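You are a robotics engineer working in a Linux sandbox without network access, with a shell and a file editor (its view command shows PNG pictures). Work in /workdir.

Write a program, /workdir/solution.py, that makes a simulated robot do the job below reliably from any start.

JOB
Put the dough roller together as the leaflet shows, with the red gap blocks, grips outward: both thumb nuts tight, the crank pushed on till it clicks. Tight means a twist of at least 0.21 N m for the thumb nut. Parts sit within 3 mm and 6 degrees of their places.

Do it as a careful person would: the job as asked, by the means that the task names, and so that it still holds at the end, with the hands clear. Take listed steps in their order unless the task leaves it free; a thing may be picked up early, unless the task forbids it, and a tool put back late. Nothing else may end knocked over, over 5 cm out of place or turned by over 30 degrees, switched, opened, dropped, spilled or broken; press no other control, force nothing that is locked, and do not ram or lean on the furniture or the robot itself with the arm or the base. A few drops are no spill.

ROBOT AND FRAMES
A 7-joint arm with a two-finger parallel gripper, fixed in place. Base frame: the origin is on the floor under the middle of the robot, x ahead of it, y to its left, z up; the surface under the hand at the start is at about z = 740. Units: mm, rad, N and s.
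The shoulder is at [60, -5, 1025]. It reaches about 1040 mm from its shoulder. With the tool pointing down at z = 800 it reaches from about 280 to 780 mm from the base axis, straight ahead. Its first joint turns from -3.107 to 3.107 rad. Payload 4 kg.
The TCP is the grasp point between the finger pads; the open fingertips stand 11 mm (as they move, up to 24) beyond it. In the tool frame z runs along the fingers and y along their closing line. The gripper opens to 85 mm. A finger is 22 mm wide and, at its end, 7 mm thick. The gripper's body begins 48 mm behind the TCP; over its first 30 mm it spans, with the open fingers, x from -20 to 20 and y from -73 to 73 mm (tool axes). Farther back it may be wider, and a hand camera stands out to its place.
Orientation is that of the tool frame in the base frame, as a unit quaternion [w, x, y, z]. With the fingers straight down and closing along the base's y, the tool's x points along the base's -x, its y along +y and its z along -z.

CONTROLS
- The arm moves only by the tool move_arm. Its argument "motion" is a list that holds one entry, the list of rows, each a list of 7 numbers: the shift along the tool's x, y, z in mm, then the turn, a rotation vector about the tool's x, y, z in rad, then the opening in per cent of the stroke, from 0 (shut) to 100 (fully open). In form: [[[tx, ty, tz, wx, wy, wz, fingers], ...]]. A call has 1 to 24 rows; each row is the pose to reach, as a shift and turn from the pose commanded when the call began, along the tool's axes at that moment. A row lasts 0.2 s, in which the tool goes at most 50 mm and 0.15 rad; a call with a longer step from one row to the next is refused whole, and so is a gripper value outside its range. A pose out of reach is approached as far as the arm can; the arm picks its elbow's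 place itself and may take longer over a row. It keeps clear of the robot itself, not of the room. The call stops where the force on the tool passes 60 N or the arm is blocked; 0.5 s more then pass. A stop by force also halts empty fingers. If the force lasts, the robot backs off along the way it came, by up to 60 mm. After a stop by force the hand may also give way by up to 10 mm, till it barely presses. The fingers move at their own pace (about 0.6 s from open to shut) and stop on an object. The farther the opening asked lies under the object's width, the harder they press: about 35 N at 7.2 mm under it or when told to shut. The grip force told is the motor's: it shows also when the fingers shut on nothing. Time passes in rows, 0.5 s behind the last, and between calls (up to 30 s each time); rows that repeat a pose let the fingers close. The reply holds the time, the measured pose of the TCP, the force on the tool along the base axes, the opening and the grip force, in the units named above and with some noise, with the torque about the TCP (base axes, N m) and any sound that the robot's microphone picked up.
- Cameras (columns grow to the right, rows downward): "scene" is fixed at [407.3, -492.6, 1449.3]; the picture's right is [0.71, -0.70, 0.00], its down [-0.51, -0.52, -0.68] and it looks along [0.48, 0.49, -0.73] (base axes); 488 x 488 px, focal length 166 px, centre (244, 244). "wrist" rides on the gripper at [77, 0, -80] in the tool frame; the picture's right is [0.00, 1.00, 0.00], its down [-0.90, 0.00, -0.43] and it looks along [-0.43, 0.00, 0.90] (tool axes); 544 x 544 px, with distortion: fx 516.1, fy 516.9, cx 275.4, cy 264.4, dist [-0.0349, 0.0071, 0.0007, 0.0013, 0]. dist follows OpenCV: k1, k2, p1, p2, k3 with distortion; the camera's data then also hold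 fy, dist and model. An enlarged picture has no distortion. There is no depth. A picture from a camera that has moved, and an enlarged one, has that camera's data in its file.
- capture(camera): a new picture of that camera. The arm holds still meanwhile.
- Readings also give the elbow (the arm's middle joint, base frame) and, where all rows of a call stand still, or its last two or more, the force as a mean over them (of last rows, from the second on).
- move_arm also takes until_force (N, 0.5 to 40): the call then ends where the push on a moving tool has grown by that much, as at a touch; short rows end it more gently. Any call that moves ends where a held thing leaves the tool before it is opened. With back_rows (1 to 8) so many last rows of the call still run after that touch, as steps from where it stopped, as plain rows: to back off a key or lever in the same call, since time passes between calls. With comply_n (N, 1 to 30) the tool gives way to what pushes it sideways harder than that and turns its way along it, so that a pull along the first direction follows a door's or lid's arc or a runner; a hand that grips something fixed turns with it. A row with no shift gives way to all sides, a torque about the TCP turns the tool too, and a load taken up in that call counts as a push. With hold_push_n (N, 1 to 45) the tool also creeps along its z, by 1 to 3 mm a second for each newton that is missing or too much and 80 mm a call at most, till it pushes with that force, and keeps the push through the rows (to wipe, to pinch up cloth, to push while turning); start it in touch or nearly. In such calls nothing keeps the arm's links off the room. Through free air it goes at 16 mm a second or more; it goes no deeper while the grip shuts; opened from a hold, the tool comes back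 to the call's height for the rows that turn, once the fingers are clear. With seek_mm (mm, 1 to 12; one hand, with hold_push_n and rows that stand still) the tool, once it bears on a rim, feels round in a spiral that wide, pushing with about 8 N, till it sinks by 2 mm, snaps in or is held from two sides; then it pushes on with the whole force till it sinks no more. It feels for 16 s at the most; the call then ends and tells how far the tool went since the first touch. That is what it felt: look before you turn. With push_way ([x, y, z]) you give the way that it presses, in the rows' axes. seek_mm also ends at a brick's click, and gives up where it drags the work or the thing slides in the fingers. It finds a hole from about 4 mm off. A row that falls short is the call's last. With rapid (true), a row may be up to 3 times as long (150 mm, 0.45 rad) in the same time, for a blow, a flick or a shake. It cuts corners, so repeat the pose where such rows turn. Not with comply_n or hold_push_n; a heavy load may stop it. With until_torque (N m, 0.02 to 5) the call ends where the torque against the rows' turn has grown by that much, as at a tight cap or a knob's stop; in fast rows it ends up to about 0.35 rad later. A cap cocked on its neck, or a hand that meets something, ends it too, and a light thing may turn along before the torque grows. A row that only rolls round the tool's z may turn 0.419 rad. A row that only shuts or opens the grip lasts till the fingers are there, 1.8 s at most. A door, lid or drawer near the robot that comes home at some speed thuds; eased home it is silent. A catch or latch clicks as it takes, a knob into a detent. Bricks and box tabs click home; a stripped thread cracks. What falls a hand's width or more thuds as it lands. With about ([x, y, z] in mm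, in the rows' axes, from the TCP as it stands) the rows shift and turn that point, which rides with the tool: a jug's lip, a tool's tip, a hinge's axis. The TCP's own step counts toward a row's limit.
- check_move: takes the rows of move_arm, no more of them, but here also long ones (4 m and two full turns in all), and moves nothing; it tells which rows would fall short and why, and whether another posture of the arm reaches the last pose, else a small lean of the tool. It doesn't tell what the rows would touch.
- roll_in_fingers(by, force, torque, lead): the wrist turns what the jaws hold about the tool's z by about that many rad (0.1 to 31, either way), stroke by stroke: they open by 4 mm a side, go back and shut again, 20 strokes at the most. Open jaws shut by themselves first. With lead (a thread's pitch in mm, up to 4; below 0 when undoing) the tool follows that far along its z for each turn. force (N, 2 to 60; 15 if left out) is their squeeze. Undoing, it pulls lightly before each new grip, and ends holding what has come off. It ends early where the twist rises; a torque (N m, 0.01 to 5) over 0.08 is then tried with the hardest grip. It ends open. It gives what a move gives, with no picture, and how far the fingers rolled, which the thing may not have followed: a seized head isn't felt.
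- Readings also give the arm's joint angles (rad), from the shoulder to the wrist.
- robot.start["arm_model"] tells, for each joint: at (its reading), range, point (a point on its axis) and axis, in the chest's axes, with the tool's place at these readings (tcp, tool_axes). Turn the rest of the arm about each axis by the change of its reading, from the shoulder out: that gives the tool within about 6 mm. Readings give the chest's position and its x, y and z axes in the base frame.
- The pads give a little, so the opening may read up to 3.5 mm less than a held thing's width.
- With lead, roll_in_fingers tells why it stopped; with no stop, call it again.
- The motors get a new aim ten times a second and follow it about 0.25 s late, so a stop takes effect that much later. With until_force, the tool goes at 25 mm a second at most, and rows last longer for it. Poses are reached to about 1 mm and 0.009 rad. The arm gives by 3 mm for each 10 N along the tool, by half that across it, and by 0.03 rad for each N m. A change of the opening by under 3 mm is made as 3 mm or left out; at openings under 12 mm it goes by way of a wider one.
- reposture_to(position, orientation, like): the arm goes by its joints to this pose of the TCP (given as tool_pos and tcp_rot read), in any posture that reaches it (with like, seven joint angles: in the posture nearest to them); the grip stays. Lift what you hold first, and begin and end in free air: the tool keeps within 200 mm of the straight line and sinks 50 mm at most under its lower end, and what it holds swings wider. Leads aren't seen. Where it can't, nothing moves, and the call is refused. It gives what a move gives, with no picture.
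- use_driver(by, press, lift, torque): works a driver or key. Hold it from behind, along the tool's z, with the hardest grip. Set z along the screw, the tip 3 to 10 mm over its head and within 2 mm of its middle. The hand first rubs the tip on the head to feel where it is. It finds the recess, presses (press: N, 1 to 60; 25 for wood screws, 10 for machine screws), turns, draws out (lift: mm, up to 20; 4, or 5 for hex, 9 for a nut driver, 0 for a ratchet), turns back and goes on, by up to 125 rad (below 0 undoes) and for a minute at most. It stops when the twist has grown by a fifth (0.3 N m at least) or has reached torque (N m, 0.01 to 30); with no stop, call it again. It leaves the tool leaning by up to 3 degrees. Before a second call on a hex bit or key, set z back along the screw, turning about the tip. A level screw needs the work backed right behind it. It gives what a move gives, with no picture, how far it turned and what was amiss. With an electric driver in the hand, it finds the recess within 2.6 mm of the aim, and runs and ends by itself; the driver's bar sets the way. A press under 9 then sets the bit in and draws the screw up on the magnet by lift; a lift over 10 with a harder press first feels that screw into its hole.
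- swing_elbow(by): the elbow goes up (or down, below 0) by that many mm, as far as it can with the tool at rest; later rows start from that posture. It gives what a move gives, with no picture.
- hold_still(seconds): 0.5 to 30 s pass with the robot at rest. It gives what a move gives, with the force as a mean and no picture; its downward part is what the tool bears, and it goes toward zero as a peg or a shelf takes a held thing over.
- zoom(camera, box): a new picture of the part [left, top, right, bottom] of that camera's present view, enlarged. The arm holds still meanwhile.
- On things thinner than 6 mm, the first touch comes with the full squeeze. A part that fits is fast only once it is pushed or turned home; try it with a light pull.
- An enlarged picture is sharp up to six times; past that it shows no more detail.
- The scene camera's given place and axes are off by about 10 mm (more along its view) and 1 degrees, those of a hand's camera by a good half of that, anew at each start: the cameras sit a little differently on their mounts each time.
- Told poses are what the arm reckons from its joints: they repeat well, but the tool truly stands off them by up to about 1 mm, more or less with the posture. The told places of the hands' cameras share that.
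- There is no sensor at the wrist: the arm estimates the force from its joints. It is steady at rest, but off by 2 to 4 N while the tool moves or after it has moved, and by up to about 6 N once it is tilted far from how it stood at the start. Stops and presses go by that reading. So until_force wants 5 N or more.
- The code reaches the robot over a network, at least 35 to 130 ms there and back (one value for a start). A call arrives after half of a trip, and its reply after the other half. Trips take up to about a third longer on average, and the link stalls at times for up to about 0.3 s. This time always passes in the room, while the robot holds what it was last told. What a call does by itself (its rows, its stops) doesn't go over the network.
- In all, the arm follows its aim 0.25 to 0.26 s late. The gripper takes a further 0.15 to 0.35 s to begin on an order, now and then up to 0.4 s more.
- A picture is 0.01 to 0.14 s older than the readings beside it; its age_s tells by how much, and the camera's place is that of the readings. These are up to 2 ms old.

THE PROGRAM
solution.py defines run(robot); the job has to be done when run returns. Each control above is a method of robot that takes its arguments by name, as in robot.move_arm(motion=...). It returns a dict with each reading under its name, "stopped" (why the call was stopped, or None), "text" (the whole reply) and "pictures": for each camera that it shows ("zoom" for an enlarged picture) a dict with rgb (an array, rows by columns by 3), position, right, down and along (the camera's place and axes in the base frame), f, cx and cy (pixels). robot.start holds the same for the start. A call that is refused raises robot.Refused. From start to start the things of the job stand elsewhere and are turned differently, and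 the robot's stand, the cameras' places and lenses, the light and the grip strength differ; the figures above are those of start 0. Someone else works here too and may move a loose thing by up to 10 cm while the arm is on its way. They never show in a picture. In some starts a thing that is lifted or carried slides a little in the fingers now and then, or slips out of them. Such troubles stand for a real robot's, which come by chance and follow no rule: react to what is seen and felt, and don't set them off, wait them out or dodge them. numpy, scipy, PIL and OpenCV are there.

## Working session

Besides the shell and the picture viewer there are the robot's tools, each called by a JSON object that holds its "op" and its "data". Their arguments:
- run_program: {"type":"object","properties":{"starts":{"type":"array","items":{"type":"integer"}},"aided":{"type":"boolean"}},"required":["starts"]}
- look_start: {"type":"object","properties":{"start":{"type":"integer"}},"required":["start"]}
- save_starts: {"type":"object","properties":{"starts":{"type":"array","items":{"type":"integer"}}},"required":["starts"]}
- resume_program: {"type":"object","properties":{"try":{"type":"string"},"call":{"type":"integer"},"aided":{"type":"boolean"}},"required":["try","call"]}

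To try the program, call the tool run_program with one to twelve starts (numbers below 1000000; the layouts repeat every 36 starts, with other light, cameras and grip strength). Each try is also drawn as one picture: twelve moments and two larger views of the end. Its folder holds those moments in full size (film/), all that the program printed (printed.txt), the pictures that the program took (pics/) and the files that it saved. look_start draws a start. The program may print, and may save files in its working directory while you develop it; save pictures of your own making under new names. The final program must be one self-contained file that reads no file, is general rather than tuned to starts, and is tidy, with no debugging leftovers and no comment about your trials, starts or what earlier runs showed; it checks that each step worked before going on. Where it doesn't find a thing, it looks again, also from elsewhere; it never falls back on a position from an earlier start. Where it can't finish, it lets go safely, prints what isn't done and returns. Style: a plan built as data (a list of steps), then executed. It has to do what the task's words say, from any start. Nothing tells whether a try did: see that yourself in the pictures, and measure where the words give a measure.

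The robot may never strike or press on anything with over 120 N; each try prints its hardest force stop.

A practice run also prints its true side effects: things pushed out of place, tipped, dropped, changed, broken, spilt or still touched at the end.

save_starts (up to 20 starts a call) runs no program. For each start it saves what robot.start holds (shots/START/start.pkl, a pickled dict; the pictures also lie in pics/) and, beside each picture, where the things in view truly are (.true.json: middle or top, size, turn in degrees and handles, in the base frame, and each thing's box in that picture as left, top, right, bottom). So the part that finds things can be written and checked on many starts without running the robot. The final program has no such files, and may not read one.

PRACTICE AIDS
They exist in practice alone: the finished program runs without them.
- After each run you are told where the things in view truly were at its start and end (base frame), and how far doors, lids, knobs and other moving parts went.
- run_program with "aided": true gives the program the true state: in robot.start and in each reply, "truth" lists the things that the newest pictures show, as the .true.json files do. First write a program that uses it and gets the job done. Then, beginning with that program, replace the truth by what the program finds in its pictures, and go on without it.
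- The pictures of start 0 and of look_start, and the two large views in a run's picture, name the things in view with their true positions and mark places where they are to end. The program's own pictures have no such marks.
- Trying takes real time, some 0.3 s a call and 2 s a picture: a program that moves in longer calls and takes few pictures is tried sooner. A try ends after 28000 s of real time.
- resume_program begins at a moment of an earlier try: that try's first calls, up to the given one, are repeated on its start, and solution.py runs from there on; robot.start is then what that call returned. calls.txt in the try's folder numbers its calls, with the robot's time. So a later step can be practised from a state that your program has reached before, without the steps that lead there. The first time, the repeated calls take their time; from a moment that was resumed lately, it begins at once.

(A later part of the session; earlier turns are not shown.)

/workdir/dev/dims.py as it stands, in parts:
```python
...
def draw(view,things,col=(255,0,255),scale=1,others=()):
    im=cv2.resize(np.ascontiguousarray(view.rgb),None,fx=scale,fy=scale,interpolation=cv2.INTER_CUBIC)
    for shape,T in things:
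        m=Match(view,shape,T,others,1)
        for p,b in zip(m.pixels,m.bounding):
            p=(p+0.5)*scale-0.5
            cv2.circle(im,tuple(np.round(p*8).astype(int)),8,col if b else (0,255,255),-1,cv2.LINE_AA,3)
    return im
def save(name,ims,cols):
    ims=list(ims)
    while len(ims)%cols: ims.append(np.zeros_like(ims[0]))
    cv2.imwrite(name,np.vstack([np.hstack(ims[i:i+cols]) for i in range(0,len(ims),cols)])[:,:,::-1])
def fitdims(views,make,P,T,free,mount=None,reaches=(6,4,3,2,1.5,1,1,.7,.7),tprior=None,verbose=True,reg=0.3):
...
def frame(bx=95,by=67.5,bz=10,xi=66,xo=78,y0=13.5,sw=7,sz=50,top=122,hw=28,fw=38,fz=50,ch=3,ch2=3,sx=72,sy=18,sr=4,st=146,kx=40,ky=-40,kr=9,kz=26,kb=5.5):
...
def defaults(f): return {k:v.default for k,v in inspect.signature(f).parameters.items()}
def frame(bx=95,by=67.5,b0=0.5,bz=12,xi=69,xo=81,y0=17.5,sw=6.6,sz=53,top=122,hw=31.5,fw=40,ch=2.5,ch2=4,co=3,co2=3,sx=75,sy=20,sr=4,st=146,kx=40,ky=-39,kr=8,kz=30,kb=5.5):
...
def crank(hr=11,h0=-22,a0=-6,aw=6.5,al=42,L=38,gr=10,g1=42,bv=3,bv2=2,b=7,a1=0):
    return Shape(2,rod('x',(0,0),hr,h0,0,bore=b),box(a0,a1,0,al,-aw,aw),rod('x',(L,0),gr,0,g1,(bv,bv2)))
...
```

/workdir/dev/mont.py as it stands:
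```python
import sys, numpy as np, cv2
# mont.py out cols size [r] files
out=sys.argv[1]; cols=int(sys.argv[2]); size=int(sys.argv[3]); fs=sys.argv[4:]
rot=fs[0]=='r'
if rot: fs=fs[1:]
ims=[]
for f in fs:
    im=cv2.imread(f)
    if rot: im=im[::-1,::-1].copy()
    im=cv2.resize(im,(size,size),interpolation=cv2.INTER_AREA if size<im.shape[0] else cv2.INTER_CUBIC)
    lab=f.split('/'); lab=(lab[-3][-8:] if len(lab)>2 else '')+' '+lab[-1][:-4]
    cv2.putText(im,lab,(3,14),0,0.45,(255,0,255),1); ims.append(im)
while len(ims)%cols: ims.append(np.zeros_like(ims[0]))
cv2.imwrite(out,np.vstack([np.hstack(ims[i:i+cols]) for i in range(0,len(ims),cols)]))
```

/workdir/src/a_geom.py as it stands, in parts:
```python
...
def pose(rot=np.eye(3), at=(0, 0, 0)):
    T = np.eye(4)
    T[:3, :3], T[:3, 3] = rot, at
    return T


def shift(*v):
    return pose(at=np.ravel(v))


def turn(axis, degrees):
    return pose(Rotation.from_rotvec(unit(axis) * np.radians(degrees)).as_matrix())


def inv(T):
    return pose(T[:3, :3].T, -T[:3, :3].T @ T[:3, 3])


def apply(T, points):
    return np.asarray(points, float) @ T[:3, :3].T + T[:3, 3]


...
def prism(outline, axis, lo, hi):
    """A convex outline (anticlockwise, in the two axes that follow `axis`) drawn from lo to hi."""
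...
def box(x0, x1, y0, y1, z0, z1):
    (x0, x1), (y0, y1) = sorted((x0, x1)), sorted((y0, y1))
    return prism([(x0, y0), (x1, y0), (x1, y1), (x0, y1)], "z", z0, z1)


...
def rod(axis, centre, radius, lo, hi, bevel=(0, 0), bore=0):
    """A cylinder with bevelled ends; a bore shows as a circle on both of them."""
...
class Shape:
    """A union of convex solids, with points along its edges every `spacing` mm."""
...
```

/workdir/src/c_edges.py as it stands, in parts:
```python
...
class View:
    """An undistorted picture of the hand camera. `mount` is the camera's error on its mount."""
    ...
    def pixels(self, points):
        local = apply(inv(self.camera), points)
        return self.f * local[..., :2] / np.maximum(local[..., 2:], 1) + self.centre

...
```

{"op": "run_program", "data": {"starts": [9], "aided": true}}

```text
start 9: the program ran to its end; ended at 63 s after 56 calls; force stops 0; side effects: none; picture: runs/009_start9/film.png
truly, at the start (base frame, mm): dough roller frame middle [661.0, 84.0, 813.0], turned -90.0 degrees; steel roller middle [538.0, 409.0, 768.0], turned 178.0 degrees; wooden roller middle [613.0, 416.0, 768.0], turned 178.0 degrees; feed table middle [754.0, 297.0, 762.0], turned -97.0 degrees; red gap block middle [514.0, -239.0, 764.0], turned -169.0 degrees; red gap block middle [647.0, -82.0, 764.0], turned -111.0 degrees; top bridge middle [732.0, -165.0, 765.0], turned -90.0 degrees; thumb nut middle [558.0, -115.0, 757.0], turned -104.0 degrees; thumb nut middle [475.0, -121.0, 747.0], turned 149.0 degrees; roller crank middle [650.0, -169.0, 761.0], turned 0.0 degrees
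truly, at the end (base frame, mm): dough roller frame middle [661.0, 84.0, 813.0], turned -90.0 degrees; steel roller middle [538.0, 409.0, 768.0], turned 178.0 degrees; wooden roller middle [613.0, 416.0, 768.0], turned 178.0 degrees; feed table middle [754.0, 297.0, 762.0], turned -97.0 degrees; red gap block middle [514.0, -239.0, 764.0], turned -169.0 degrees; red gap block middle [647.0, -82.0, 764.0], turned -111.0 degrees; top bridge middle [732.0, -165.0, 765.0], turned -90.0 degrees; thumb nut middle [558.0, -115.0, 757.0], turned -104.0 degrees; thumb nut middle [475.0, -121.0, 747.0], turned 149.0 degrees; roller crank middle [650.0, -169.0, 761.0], turned 0.0 degrees
6.2
[ 558. -115.  850.] [-164.7   28.2   -1.6] [-1.031, 1.435, -1.895, 2.101, 1.285, 1.775, 2.983] 51.6 0.0 [-1.0, -0.2, 2.8] 28.1
[ 558. -115.  779.] [-164.3   28.8   -1.8] [-1.031, 1.573, -1.763, 2.162, 1.464, 1.73, 2.967] 51.6 0.0 [0.6, 0.9, 1.8] 29.2
[ 558. -115.  779.] [-164.3   28.6   -1.6] [-1.033, 1.573, -1.763, 2.162, 1.464, 1.73, 2.967] 0.0 27.2 [0.7, 0.9, 2.0] 30.6
[ 558. -115. 1000.] [-165.7   27.8   -1.5] [-1.023, 1.192, -2.131, 1.848, 1.016, 1.951, 3.06] 0.0 28.1 [0.3, -2.3, 1.3] 32.2
[ 500.  330. 1100.] [ 60.8 -88.6 -18.9] [0.04, 1.054, -1.798, 0.874, 1.286, 2.051, 3.056] 0.0 27.4 [0.0, -0.7, 1.3] 35.0
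[ 500.  380. 1150.] [ 89.9 -98.3 -18.1] [-0.36, 1.127, -2.073, 1.449, 1.37, 1.408, 2.824] 0.0 27.4 [-1.4, -3.1, 0.3] 36.6
[ 500.  380. 1150.] [ 88.4 -98.  -18.9] [0.098, 1.094, -2.119, 0.812, 1.583, 2.053, 3.061] 0.0 27.3 [-0.8, -0.1, 2.3] 38.7
[ 560.  200. 1100.] [-15.8 -85.7 -59.6] [-0.496, 1.189, -2.058, 1.463, 1.244, 1.829, 2.958] 0.0 26.8 [-1.0, -0.2, 1.1] 41.0
[ 558. -115.  900.] [-158.2   25.9 -114.3] [-1.054, 1.943, -2.192, 2.208, 1.559, 2.049, 3.065] 0.0 27.2 [0.1, 0.4, -1.0] 44.9
[ 558. -115.  780.] [-159.7   26.7    2.8] [-1.056, 1.95, -2.185, 2.217, 1.566, 2.047, 3.056] 0.0 27.5 [-0.4, 0.9, -0.4] 45.6
[ 558. -115.  780.] [-159.5   26.2    2.9] [-1.058, 1.948, -2.185, 2.215, 1.566, 2.046, 3.058] 51.6 0.0 [-1.1, 0.1, -0.4] 47.0
[ 558. -115.  900.] [-175.4    4.4   -0.4] [-1.159, 1.593, -2.26, 2.103, 1.229, 1.934, 3.054] 51.2 0.1 [-0.1, 0.3, 0.5] 48.2
[ 732. -165.  900.] [-341.2   44.    -0.8] [-1.108, 1.662, -2.337, 2.066, 1.267, 2.047, 3.061] 42.4 0.1 [-0.9, -0.4, -0.1] 49.6
[ 732. -165.  790.] [-330.9   61.9   26.1] [-1.068, 1.861, -2.232, 2.166, 1.48, 2.051, 3.06] 42.4 0.2 [-0.6, -1.1, 1.3] 50.8
[ 732. -165.  790.] [-330.9   62.1   26.6] [-1.068, 1.859, -2.232, 2.164, 1.478, 2.049, 3.058] 0.0 28.2 [-0.4, -0.7, 0.9] 52.4
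[ 700. -165. 1000.] [-352.9   43.6   20.8] [-1.22, 1.342, -2.438, 1.929, 0.96, 2.009, 3.058] 0.0 28.1 [0.1, -1.0, -1.1] 53.9
[ 520.  200. 1100.] [-122.5   53.7   99.8] [-0.241, 0.682, -1.92, 1.244, 0.831, 1.84, 2.737] 0.0 27.9 [-1.0, -0.8, -0.8] 56.8
[ 500.  380. 1150.] [-23.1  18.  139.2] [-0.265, 0.731, -2.018, 1.4, 1.222, 1.203, 2.745] 0.0 28.1 [-3.6, -2.9, -0.4] 58.9
[ 500.  380. 1150.] [-22.5  17.8 139.1] [-0.054, 0.949, -2.292, 1.398, 1.571, 1.559, 3.06] 0.0 28.5 [-2.4, -0.7, -0.3] 60.7
[ 500.  380. 1150.] [-22.5  18.4 139.5] [-0.003, 0.808, -2.042, 1.747, 1.965, 1.595, 2.037] 0.0 28.5 [-1.6, -0.7, 0.0] 62.6
```

```bash
cd /workdir; python3 dev/mont.py dev/m.png 4 480 $(ls runs/009_start9/pics/*zoom.png | tail -n +7)
```

```text
(no output)
```

View /workdir/dev/m.png

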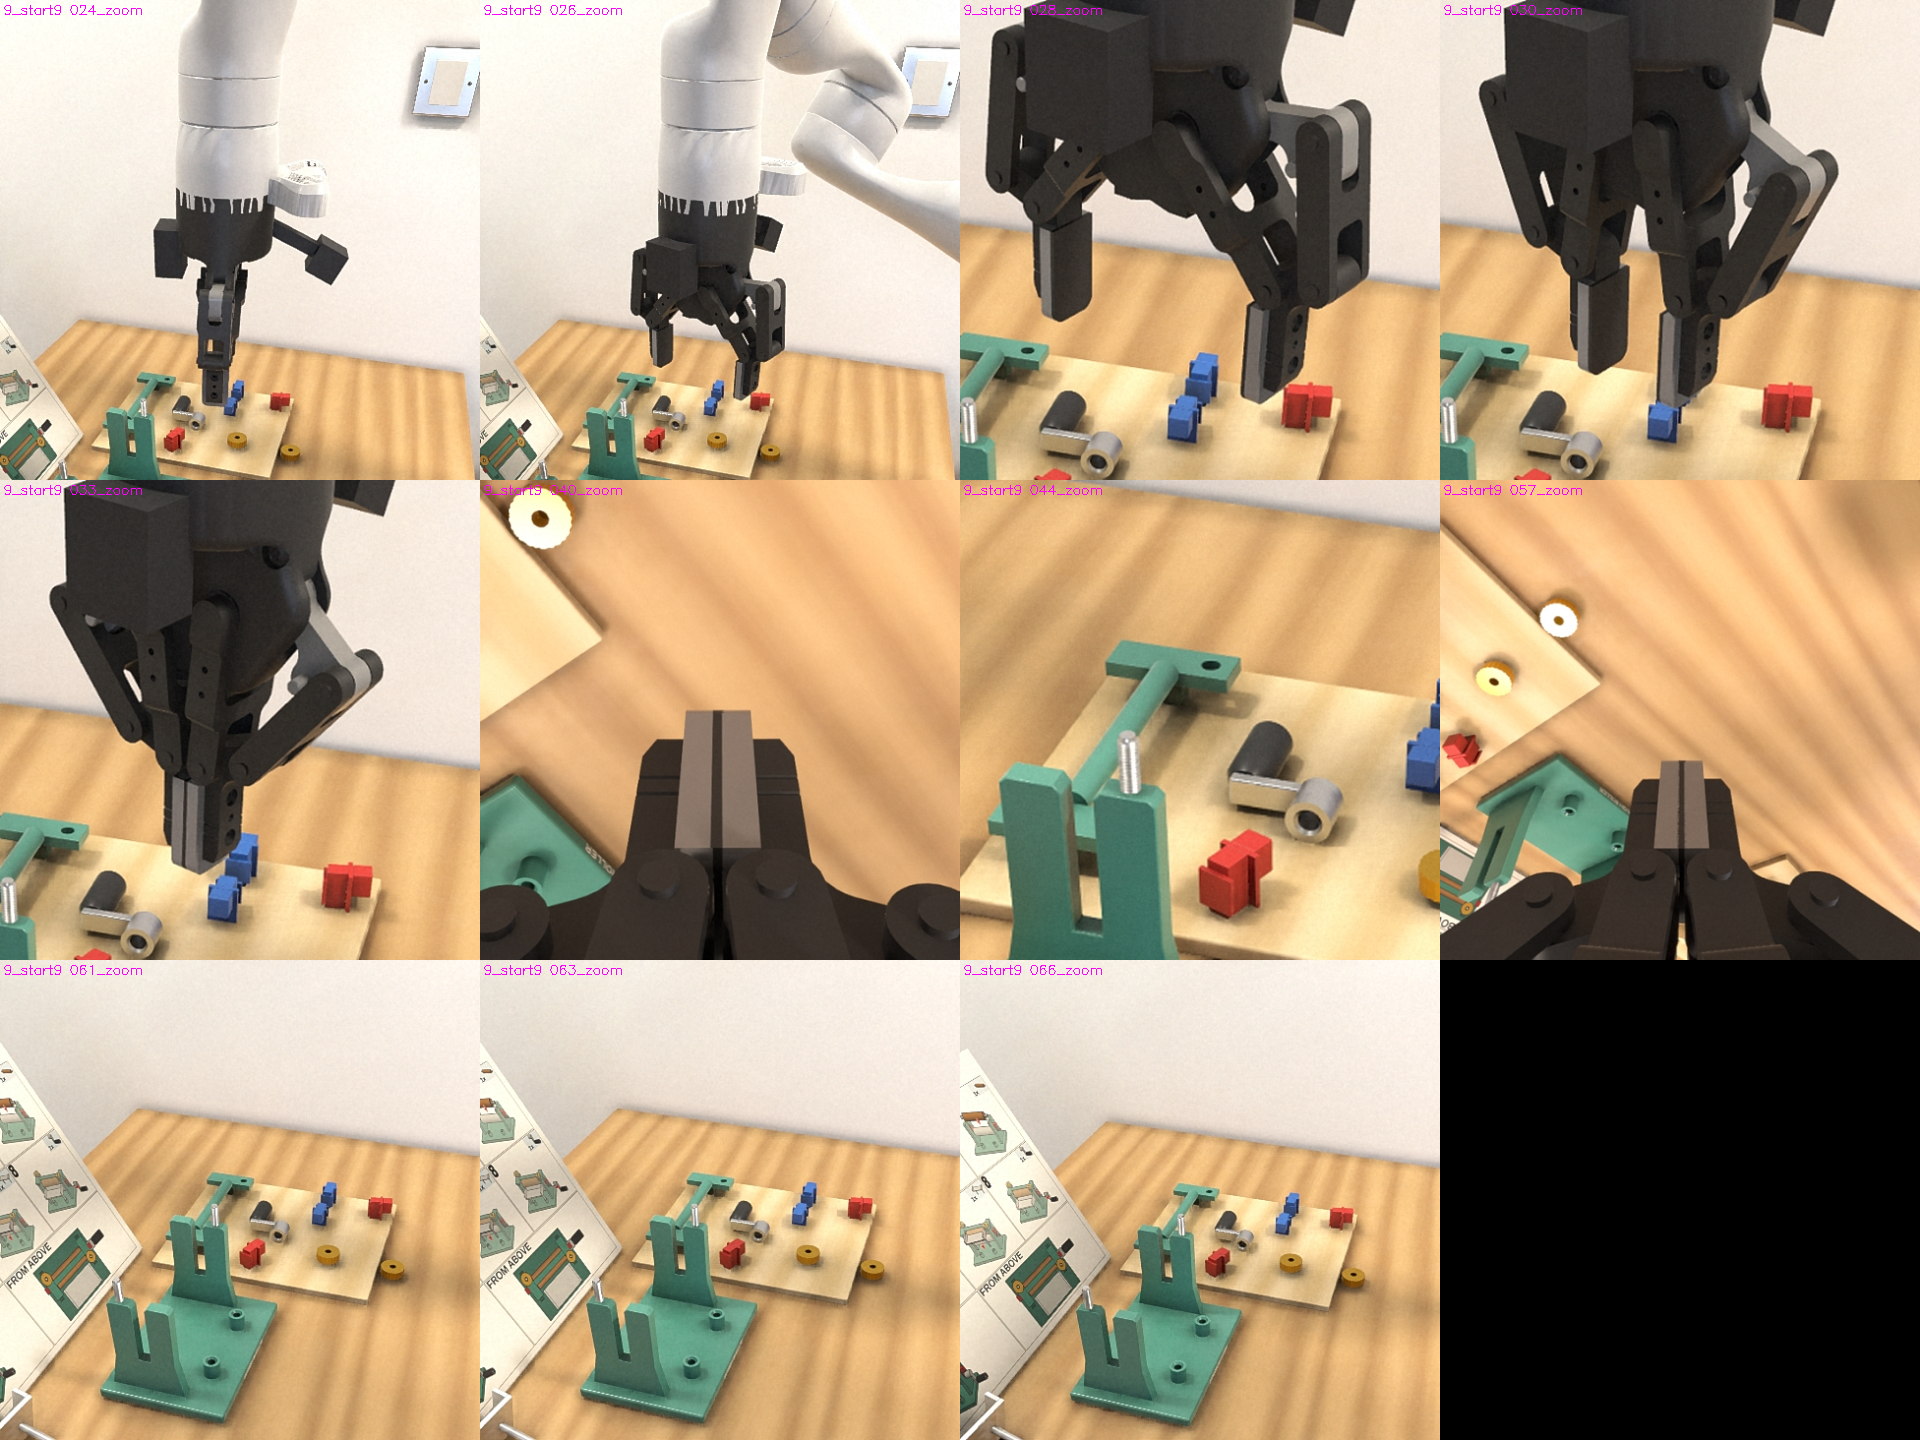

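```bash
cd /workdir; cat > dev/d2.py <<'E'
exec(open('/workdir/dev/dims.py').read())
L=pickle.load(open('/workdir/runs/009_start9/log.pkl','rb'))
mount=np.load('/workdir/dev/mount9.npy')
st=pickle.load(open('/workdir/shots/9/start.pkl','rb'))
def fingers(h=20,tip=22,L=37.5,t=7,pw=11,bw=7.5,bt=14,b0=3,c=3,y0=0):
    s=[]
    for sg in (-1,1):
        lo,hi=sorted((y0+sg*h,y0+sg*(h+t)))
        s.append(prism([(tip-L,-pw),(tip-c,-pw),(tip,-pw+c),(tip,pw-c),(tip-c,pw),(tip-L,pw)],'y',lo,hi))
        s.append(box(-bw,bw,y0+sg*(h+t),y0+sg*(h+bt),tip-L,tip-b0))
    return Shape(1.5,*s)
rel=[]
for s in range(36):
    st=pickle.load(open(f'/workdir/shots/{s}/start.pkl','rb')); q=st['tcp_rot']; Tt=pose(Rotation.from_quat([*q[1:],q[0]]).as_matrix(),st['tool_pos'])
    p=st['pictures']['wrist']; C=pose(np.c_[p['right'],p['down'],p['along']],p['position']); rel.append(inv(Tt)@C)
print(np.mean(rel,0).round(4),np.std(rel,0).round(4))
CAM=np.mean(rel,0); u,_,vt=np.linalg.svd(CAM[:3,:3]); CAM[:3,:3]=u@vt
ims=[]
for r in L[:6]:
    v=View(r['pictures']['zoom'],mount); T=v.told@inv(CAM); w=r['tool'][2]
    tip=11+np.sqrt(57.15**2-(w/2-5.1)**2)-43.2
    P={**defaults(fingers),'h':w/2+0.01,'tip':tip}
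    print(w,tip)
    P,T=fitdims([v],fingers,P,T,['h','tip','y0','L','t','bt','b0'],tprior=(T,np.diag([1e5]*3+[1e9]*3)),reaches=(2,1.5,1,.7,.5))
    ims.append(draw(v,[(fingers(**P),T)])[244:])
save('/workdir/dev/m.png',ims,3)
L=pickle.load(open('/workdir/runs/007_start9/log.pkl','rb'))
V=[View(r['pictures']['zoom'],mount) for r in L]
P={**defaults(crank),'h0':-22,'g1':37,'aw':6.5,'a0':-6,'gr':10.5}
P,T=fitdims(V[8:11],crank,P,shift(630.5,-154.5,761)@turn(Z,-90),[k for k in P if k!='a1'],reaches=(2,1.5,1,1,.7,.7))
ims=[draw(v,[(crank(**P),T)]) for v in V[8:10]]
P={**defaults(frame),'kr':9,'ky':-39.5,'kb':5.8,'xi':69.4,'xo':80.6,'y0':17.6}
P,T=fitdims(V[:5],frame,P,shift(659.4,85.6,740)@turn(Z,-89.88),['kx','ky','kr','kz','kb'],reaches=(1,.7,.7))
ims.append(draw(V[4],[(frame(**P),T)],scale=3)[900:1444,480:1024])
save('/workdir/dev/m2.png',ims,3)
E
export OMP_NUM_THREADS=1; python3 dev/d2.py | sed 's/np.float64//g'
```

```text
[[ 3.00000e-04 -9.02800e-01 -4.30200e-01  7.69092e+01]
 [ 1.00000e+00  3.00000e-04  0.00000e+00 -4.92000e-02]
 [ 1.00000e-04 -4.30200e-01  9.02800e-01 -8.00122e+01]
 [ 0.00000e+00  0.00000e+00  0.00000e+00  1.00000e+00]] [[9.000e-04 4.000e-04 9.000e-04 4.925e-01]
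 [0.000e+00 1.000e-03 1.000e-03 4.905e-01]
 [1.100e-03 9.000e-04 4.000e-04 1.656e-01]
 [0.000e+00 0.000e+00 0.000e+00 0.000e+00]]
85.2 10.926239112633041
{'h': 42.68, 'tip': 10.75, 'L': 37.27, 't': 6.59, 'pw': 11.0, 'bw': 7.5, 'bt': 14.08, 'b0': 2.95, 'c': 3.0, 'y0': 0.32}
at [ 519.56  159.22 1030.12] [-1.7021e+02  2.0000e-02  1.7979e+02] agree [(0.85)]
60.0 19.24037810903026
{'h': 30.16, 'tip': 18.59, 'L': 37.17, 't': 6.61, 'pw': 11.0, 'bw': 7.5, 'bt': 13.07, 'b0': 3.02, 'c': 3.0, 'y0': 0.31}
at [ 519.56  159.22 1030.02] [-1.7021e+02  2.0000e-02  1.7979e+02] agree [(0.75)]
38.0 23.233856982894494
{'h': 19.18, 'tip': 22.57, 'L': 37.3, 't': 6.59, 'pw': 11.0, 'bw': 7.5, 'bt': 13.14, 'b0': 3.02, 'c': 3.0, 'y0': 0.28}
at [ 519.56  159.22 1030.12] [-1.7021e+02  2.0000e-02  1.7979e+02] agree [(0.75)]
30.0 24.085988487366905
{'h': 15.18, 'tip': 23.38, 'L': 37.31, 't': 6.59, 'pw': 11.0, 'bw': 7.5, 'bt': 13.17, 'b0': 3.03, 'c': 3.0, 'y0': 0.28}
at [ 519.56  159.22 1030.12] [-1.7021e+02  2.0000e-02  1.7979e+02] agree [(0.76)]
13.2 24.930311569253675
{'h': 6.67, 'tip': 24.19, 'L': 37.41, 't': 6.6, 'pw': 11.0, 'bw': 7.5, 'bt': 13.25, 'b0': 3.06, 'c': 3.0, 'y0': 0.28}
at [ 519.56  159.22 1030.12] [-1.7021e+02  2.0000e-02  1.7979e+02] agree [(0.73)]
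0.0 24.72198608622155
{'h': -0.95, 'tip': 23.98, 'L': 37.62, 't': 6.67, 'pw': 11.0, 'bw': 7.5, 'bt': 13.37, 'b0': 3.03, 'c': 3.0, 'y0': 0.25}
at [ 519.56  159.22 1030.12] [-1.7021e+02  2.0000e-02  1.7979e+02] agree [(0.59)]
{'hr': 11.04, 'h0': -22.05, 'a0': -6.49, 'aw': 5.89, 'al': 42.76, 'L': 36.71, 'gr': 10.63, 'g1': 36.59, 'bv': 3.25, 'bv2': 2.17, 'b': 6.96, 'a1': 0.0}
at [ 630.59 -156.34  760.87] [-89.    -0.32   1.2 ] agree [(0.74), (0.68), (0.69)]
{'bx': 95.0, 'by': 67.5, 'b0': 0.5, 'bz': 12.0, 'xi': 69.4, 'xo': 80.6, 'y0': 17.6, 'sw': 6.6, 'sz': 53.0, 'top': 122.0, 'hw': 31.5, 'fw': 40.0, 'ch': 2.5, 'ch2': 4.0, 'co': 3.0, 'co2': 3.0, 'sx': 75.0, 'sy': 20.0, 'sr': 4.0, 'st': 146.0, 'kx': 39.87, 'ky': -39.24, 'kr': 9.0, 'kz': 30.57, 'kb': 5.64}
at [659.38  85.61 739.77] [-8.988e+01  5.000e-02 -0.000e+00] agree [(0.67), (0.59), (0.63), (0.6), (0.67)]
```

View /workdir/dev/m.png

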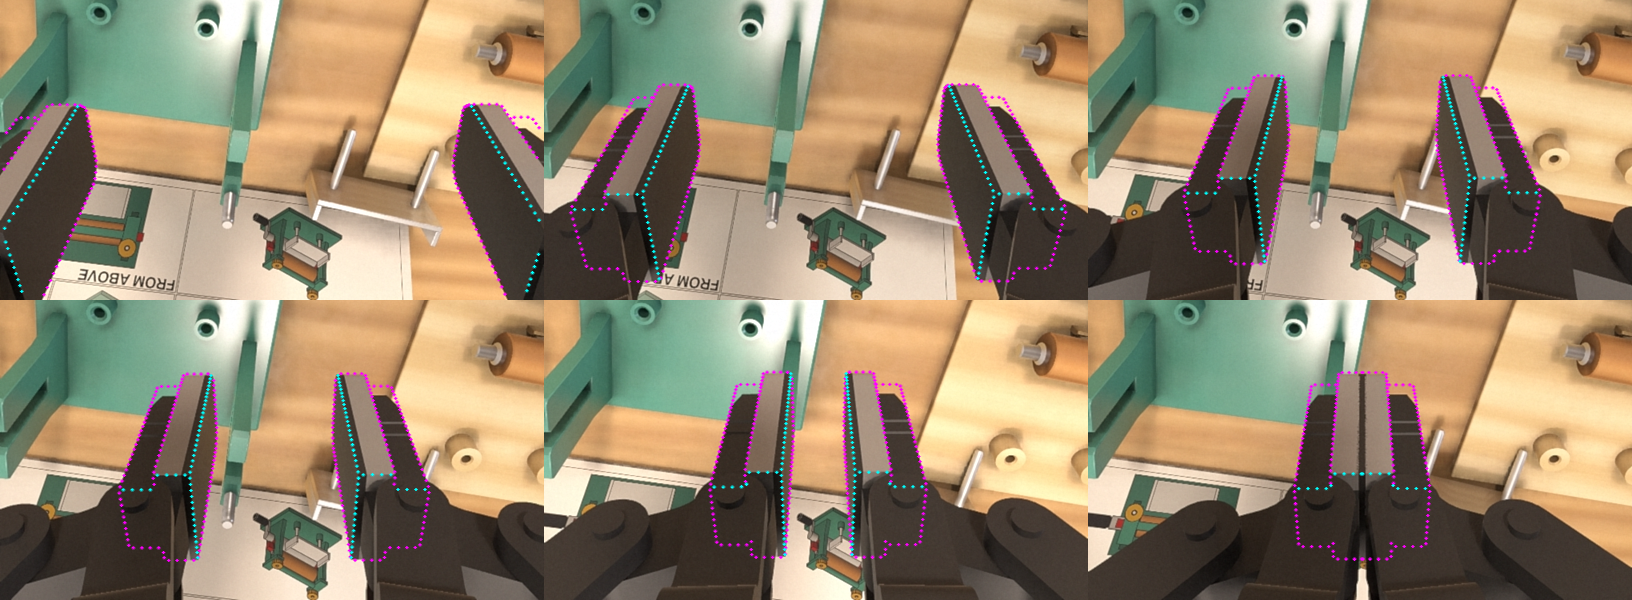

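View /workdir/dev/m2.png

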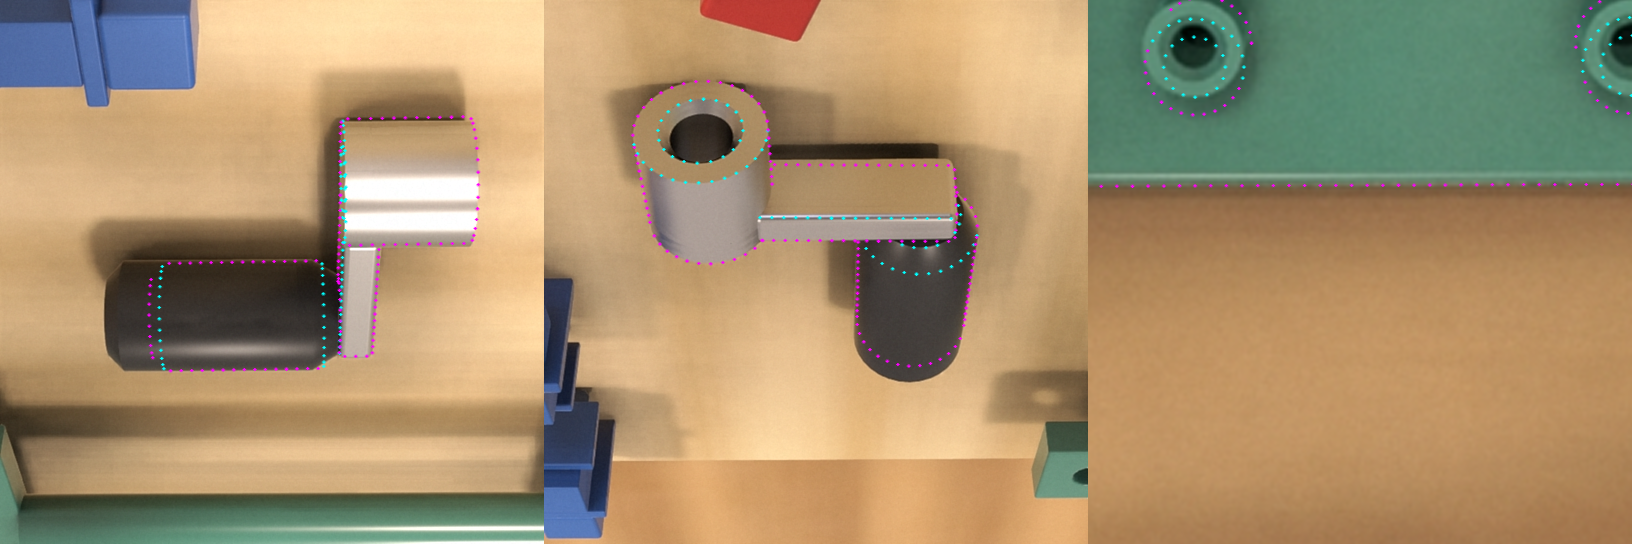

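```bash
cd /workdir; cat > dev/d3.py <<'E'
exec(open('/workdir/dev/dims.py').read())
import json
mount=np.load('/workdir/dev/mount9.npy')
def undist(p):
    K=np.array([[p['f'],0,p['cx']-.5],[0,p['fy'],p['cy']-.5],[0,0,1]]); K2=K.copy(); K2[1,1]=p['f']
    return {**p,'rgb':cv2.undistort(np.ascontiguousarray(p['rgb']),K,np.array(p['dist'],float),None,K2)}
p=json.load(open('/workdir/runs/006_start9/pics/002_wrist.json')); p['rgb']=cv2.imread('/workdir/runs/006_start9/pics/002_wrist.png')[:,:,::-1]
v0=View(undist(p),mount)
L=pickle.load(open('/workdir/runs/007_start9/log.pkl','rb'))
V=[View(r['pictures']['zoom'],mount) for r in L]
L9=pickle.load(open('/workdir/runs/009_start9/log.pkl','rb'))
W=[View(r['pictures']['zoom'],mount) for r in L9[:1]]
def leaf(w=210,L=300,t=4): return Shape(6,box(-w,w,0,L,-t,0))
T=shift(899,129,740)@turn(Z,-91)@shift(0,-96.5,3)@turn(X,60)
vs=[v0,V[0],V[2],V[3]]
P,T=fitdims(vs,leaf,defaults(leaf),T,['L'],reaches=(12,10,8,6,4,3,2))
# rectify
u,w=np.meshgrid(np.arange(-220,220,.5),np.arange(310,-10,-.5))
px=v0.pixels(apply(T,np.dstack([u,w,0*u]))).astype(np.float32)
rect=cv2.remap(np.ascontiguousarray(v0.rgb),px,None,cv2.INTER_LINEAR)
g=rect.mean(2); 
from scipy.signal import find_peaks
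prof=np.median(g[:,250:800],1); print('rows',w[find_peaks(-prof,prominence=6)[0],0])
prof=np.median(g[120:480],0); print('cols',u[0,find_peaks(-prof,prominence=6)[0]])
ims=[draw(v,[(leaf(**P),T)]) for v in (v0,V[2])]
def board(a=115,b=140,t=10,k0=-50,k1=30,kv=75,kr=13,kz=30,kb=5):
    return Shape(4,box(-a,a,-b,b,0,t),rod('z',(k0,kv),kr,t,kz,bore=kb),rod('z',(k1,kv),kr,t,kz,bore=kb))
T=shift(630.3,405.5,740)@turn(Z,-92.2)
vs=[V[13],V[1],V[17],V[18],W[0]]
P,T=fitdims(vs,board,defaults(board),T,['k0','k1','kv','kr','kz','kb'],reaches=(10,8,6,4,3,2,1),reg=.05)
ims+=[draw(v,[(board(**P),T)]) for v in (V[13],V[18])]
save('/workdir/dev/m.png',ims,4)
E
export OMP_NUM_THREADS=1; python3 dev/d3.py | sed 's/np.float64//g'; head -9 runs/009_start9/printed.txt
```

```text
{'w': 210.0, 'L': 300.52, 't': 4.0}
at [800.7  132.02 745.66] [-9.09e+01  1.00e-02  5.98e+01] agree [(0.74), (0.71), (0.72), (0.76)]
rows [303.  277.5 269.5 203.  182.5 169.  136.  117.   95.   53.   25.    7.5
  -2. ]
cols [-200.5 -168.5 -163.  -136.  -127.5 -101.   -62.   -35.5   -0.5    1.
   36.5   54.5   60.5   65.    69.5   76.   101.5  134.5  154.5  177.
  201.5]
{'a': 115.0, 'b': 140.0, 't': 10.0, 'k0': -48.16, 'k1': 31.53, 'kv': 74.88, 'kr': 13.51, 'kz': 34.86, 'kb': 4.85}
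at [630.47 406.27 739.49] [-92.28  -0.1   -0.48] agree [(0.46), (0.44), (0.51), (0.4), (0.51)]
[ 520.  160. 1030.] [-0.5 -0.7  0.8] [-0.22, 0.63, -1.019, 1.319, 0.527, 1.47, 2.555] 85.2 0.0 [-0.8, -0.3, 0.9] 1.9
[ 520.  160. 1030.] [-0.2 -0.5 -0.5] [-0.218, 0.634, -1.019, 1.318, 0.529, 1.47, 2.555] 85.2 0.1 [-0.2, 0.3, -0.2] 3.5
[ 520.  160. 1030.] [ 0.  -0.5 -0.1] [-0.216, 0.634, -1.019, 1.318, 0.529, 1.471, 2.553] 60.0 0.0 [0.1, 0.2, 0.1] 5.9
[ 520.  160. 1030.] [ 0.  -0.5 -0.1] [-0.216, 0.634, -1.019, 1.318, 0.529, 1.471, 2.553] 38.0 0.0 [0.0, 0.2, 0.1] 8.4
[ 520.  160. 1030.] [ 0.  -0.5 -0.1] [-0.216, 0.634, -1.019, 1.318, 0.529, 1.471, 2.553] 30.0 0.1 [0.0, 0.4, -0.1] 10.8
[ 520.  160. 1030.] [ 0.  -0.5 -0.1] [-0.216, 0.634, -1.019, 1.318, 0.529, 1.471, 2.553] 13.2 0.1 [-0.1, 0.4, -0.1] 13.3
[ 520.  160. 1030.] [ 0.  -0.5 -0.1] [-0.216, 0.634, -1.019, 1.318, 0.529, 1.471, 2.553] 0.0 27.6 [0.0, 0.4, 0.0] 15.7
[ 520.  160. 1030.] [ 0.  -0.5 -0.1] [-0.216, 0.634, -1.019, 1.318, 0.529, 1.471, 2.553] 84.8 0.1 [0.0, 0.3, -0.1] 18.6
[ 520.  160. 1030.] [-1.3 -0.4 -0.9] [-0.232, 1.189, -2.0, 1.325, 1.264, 2.053, 3.061] 84.8 0.1 [1.0, 0.6, 1.1] 21.0
```

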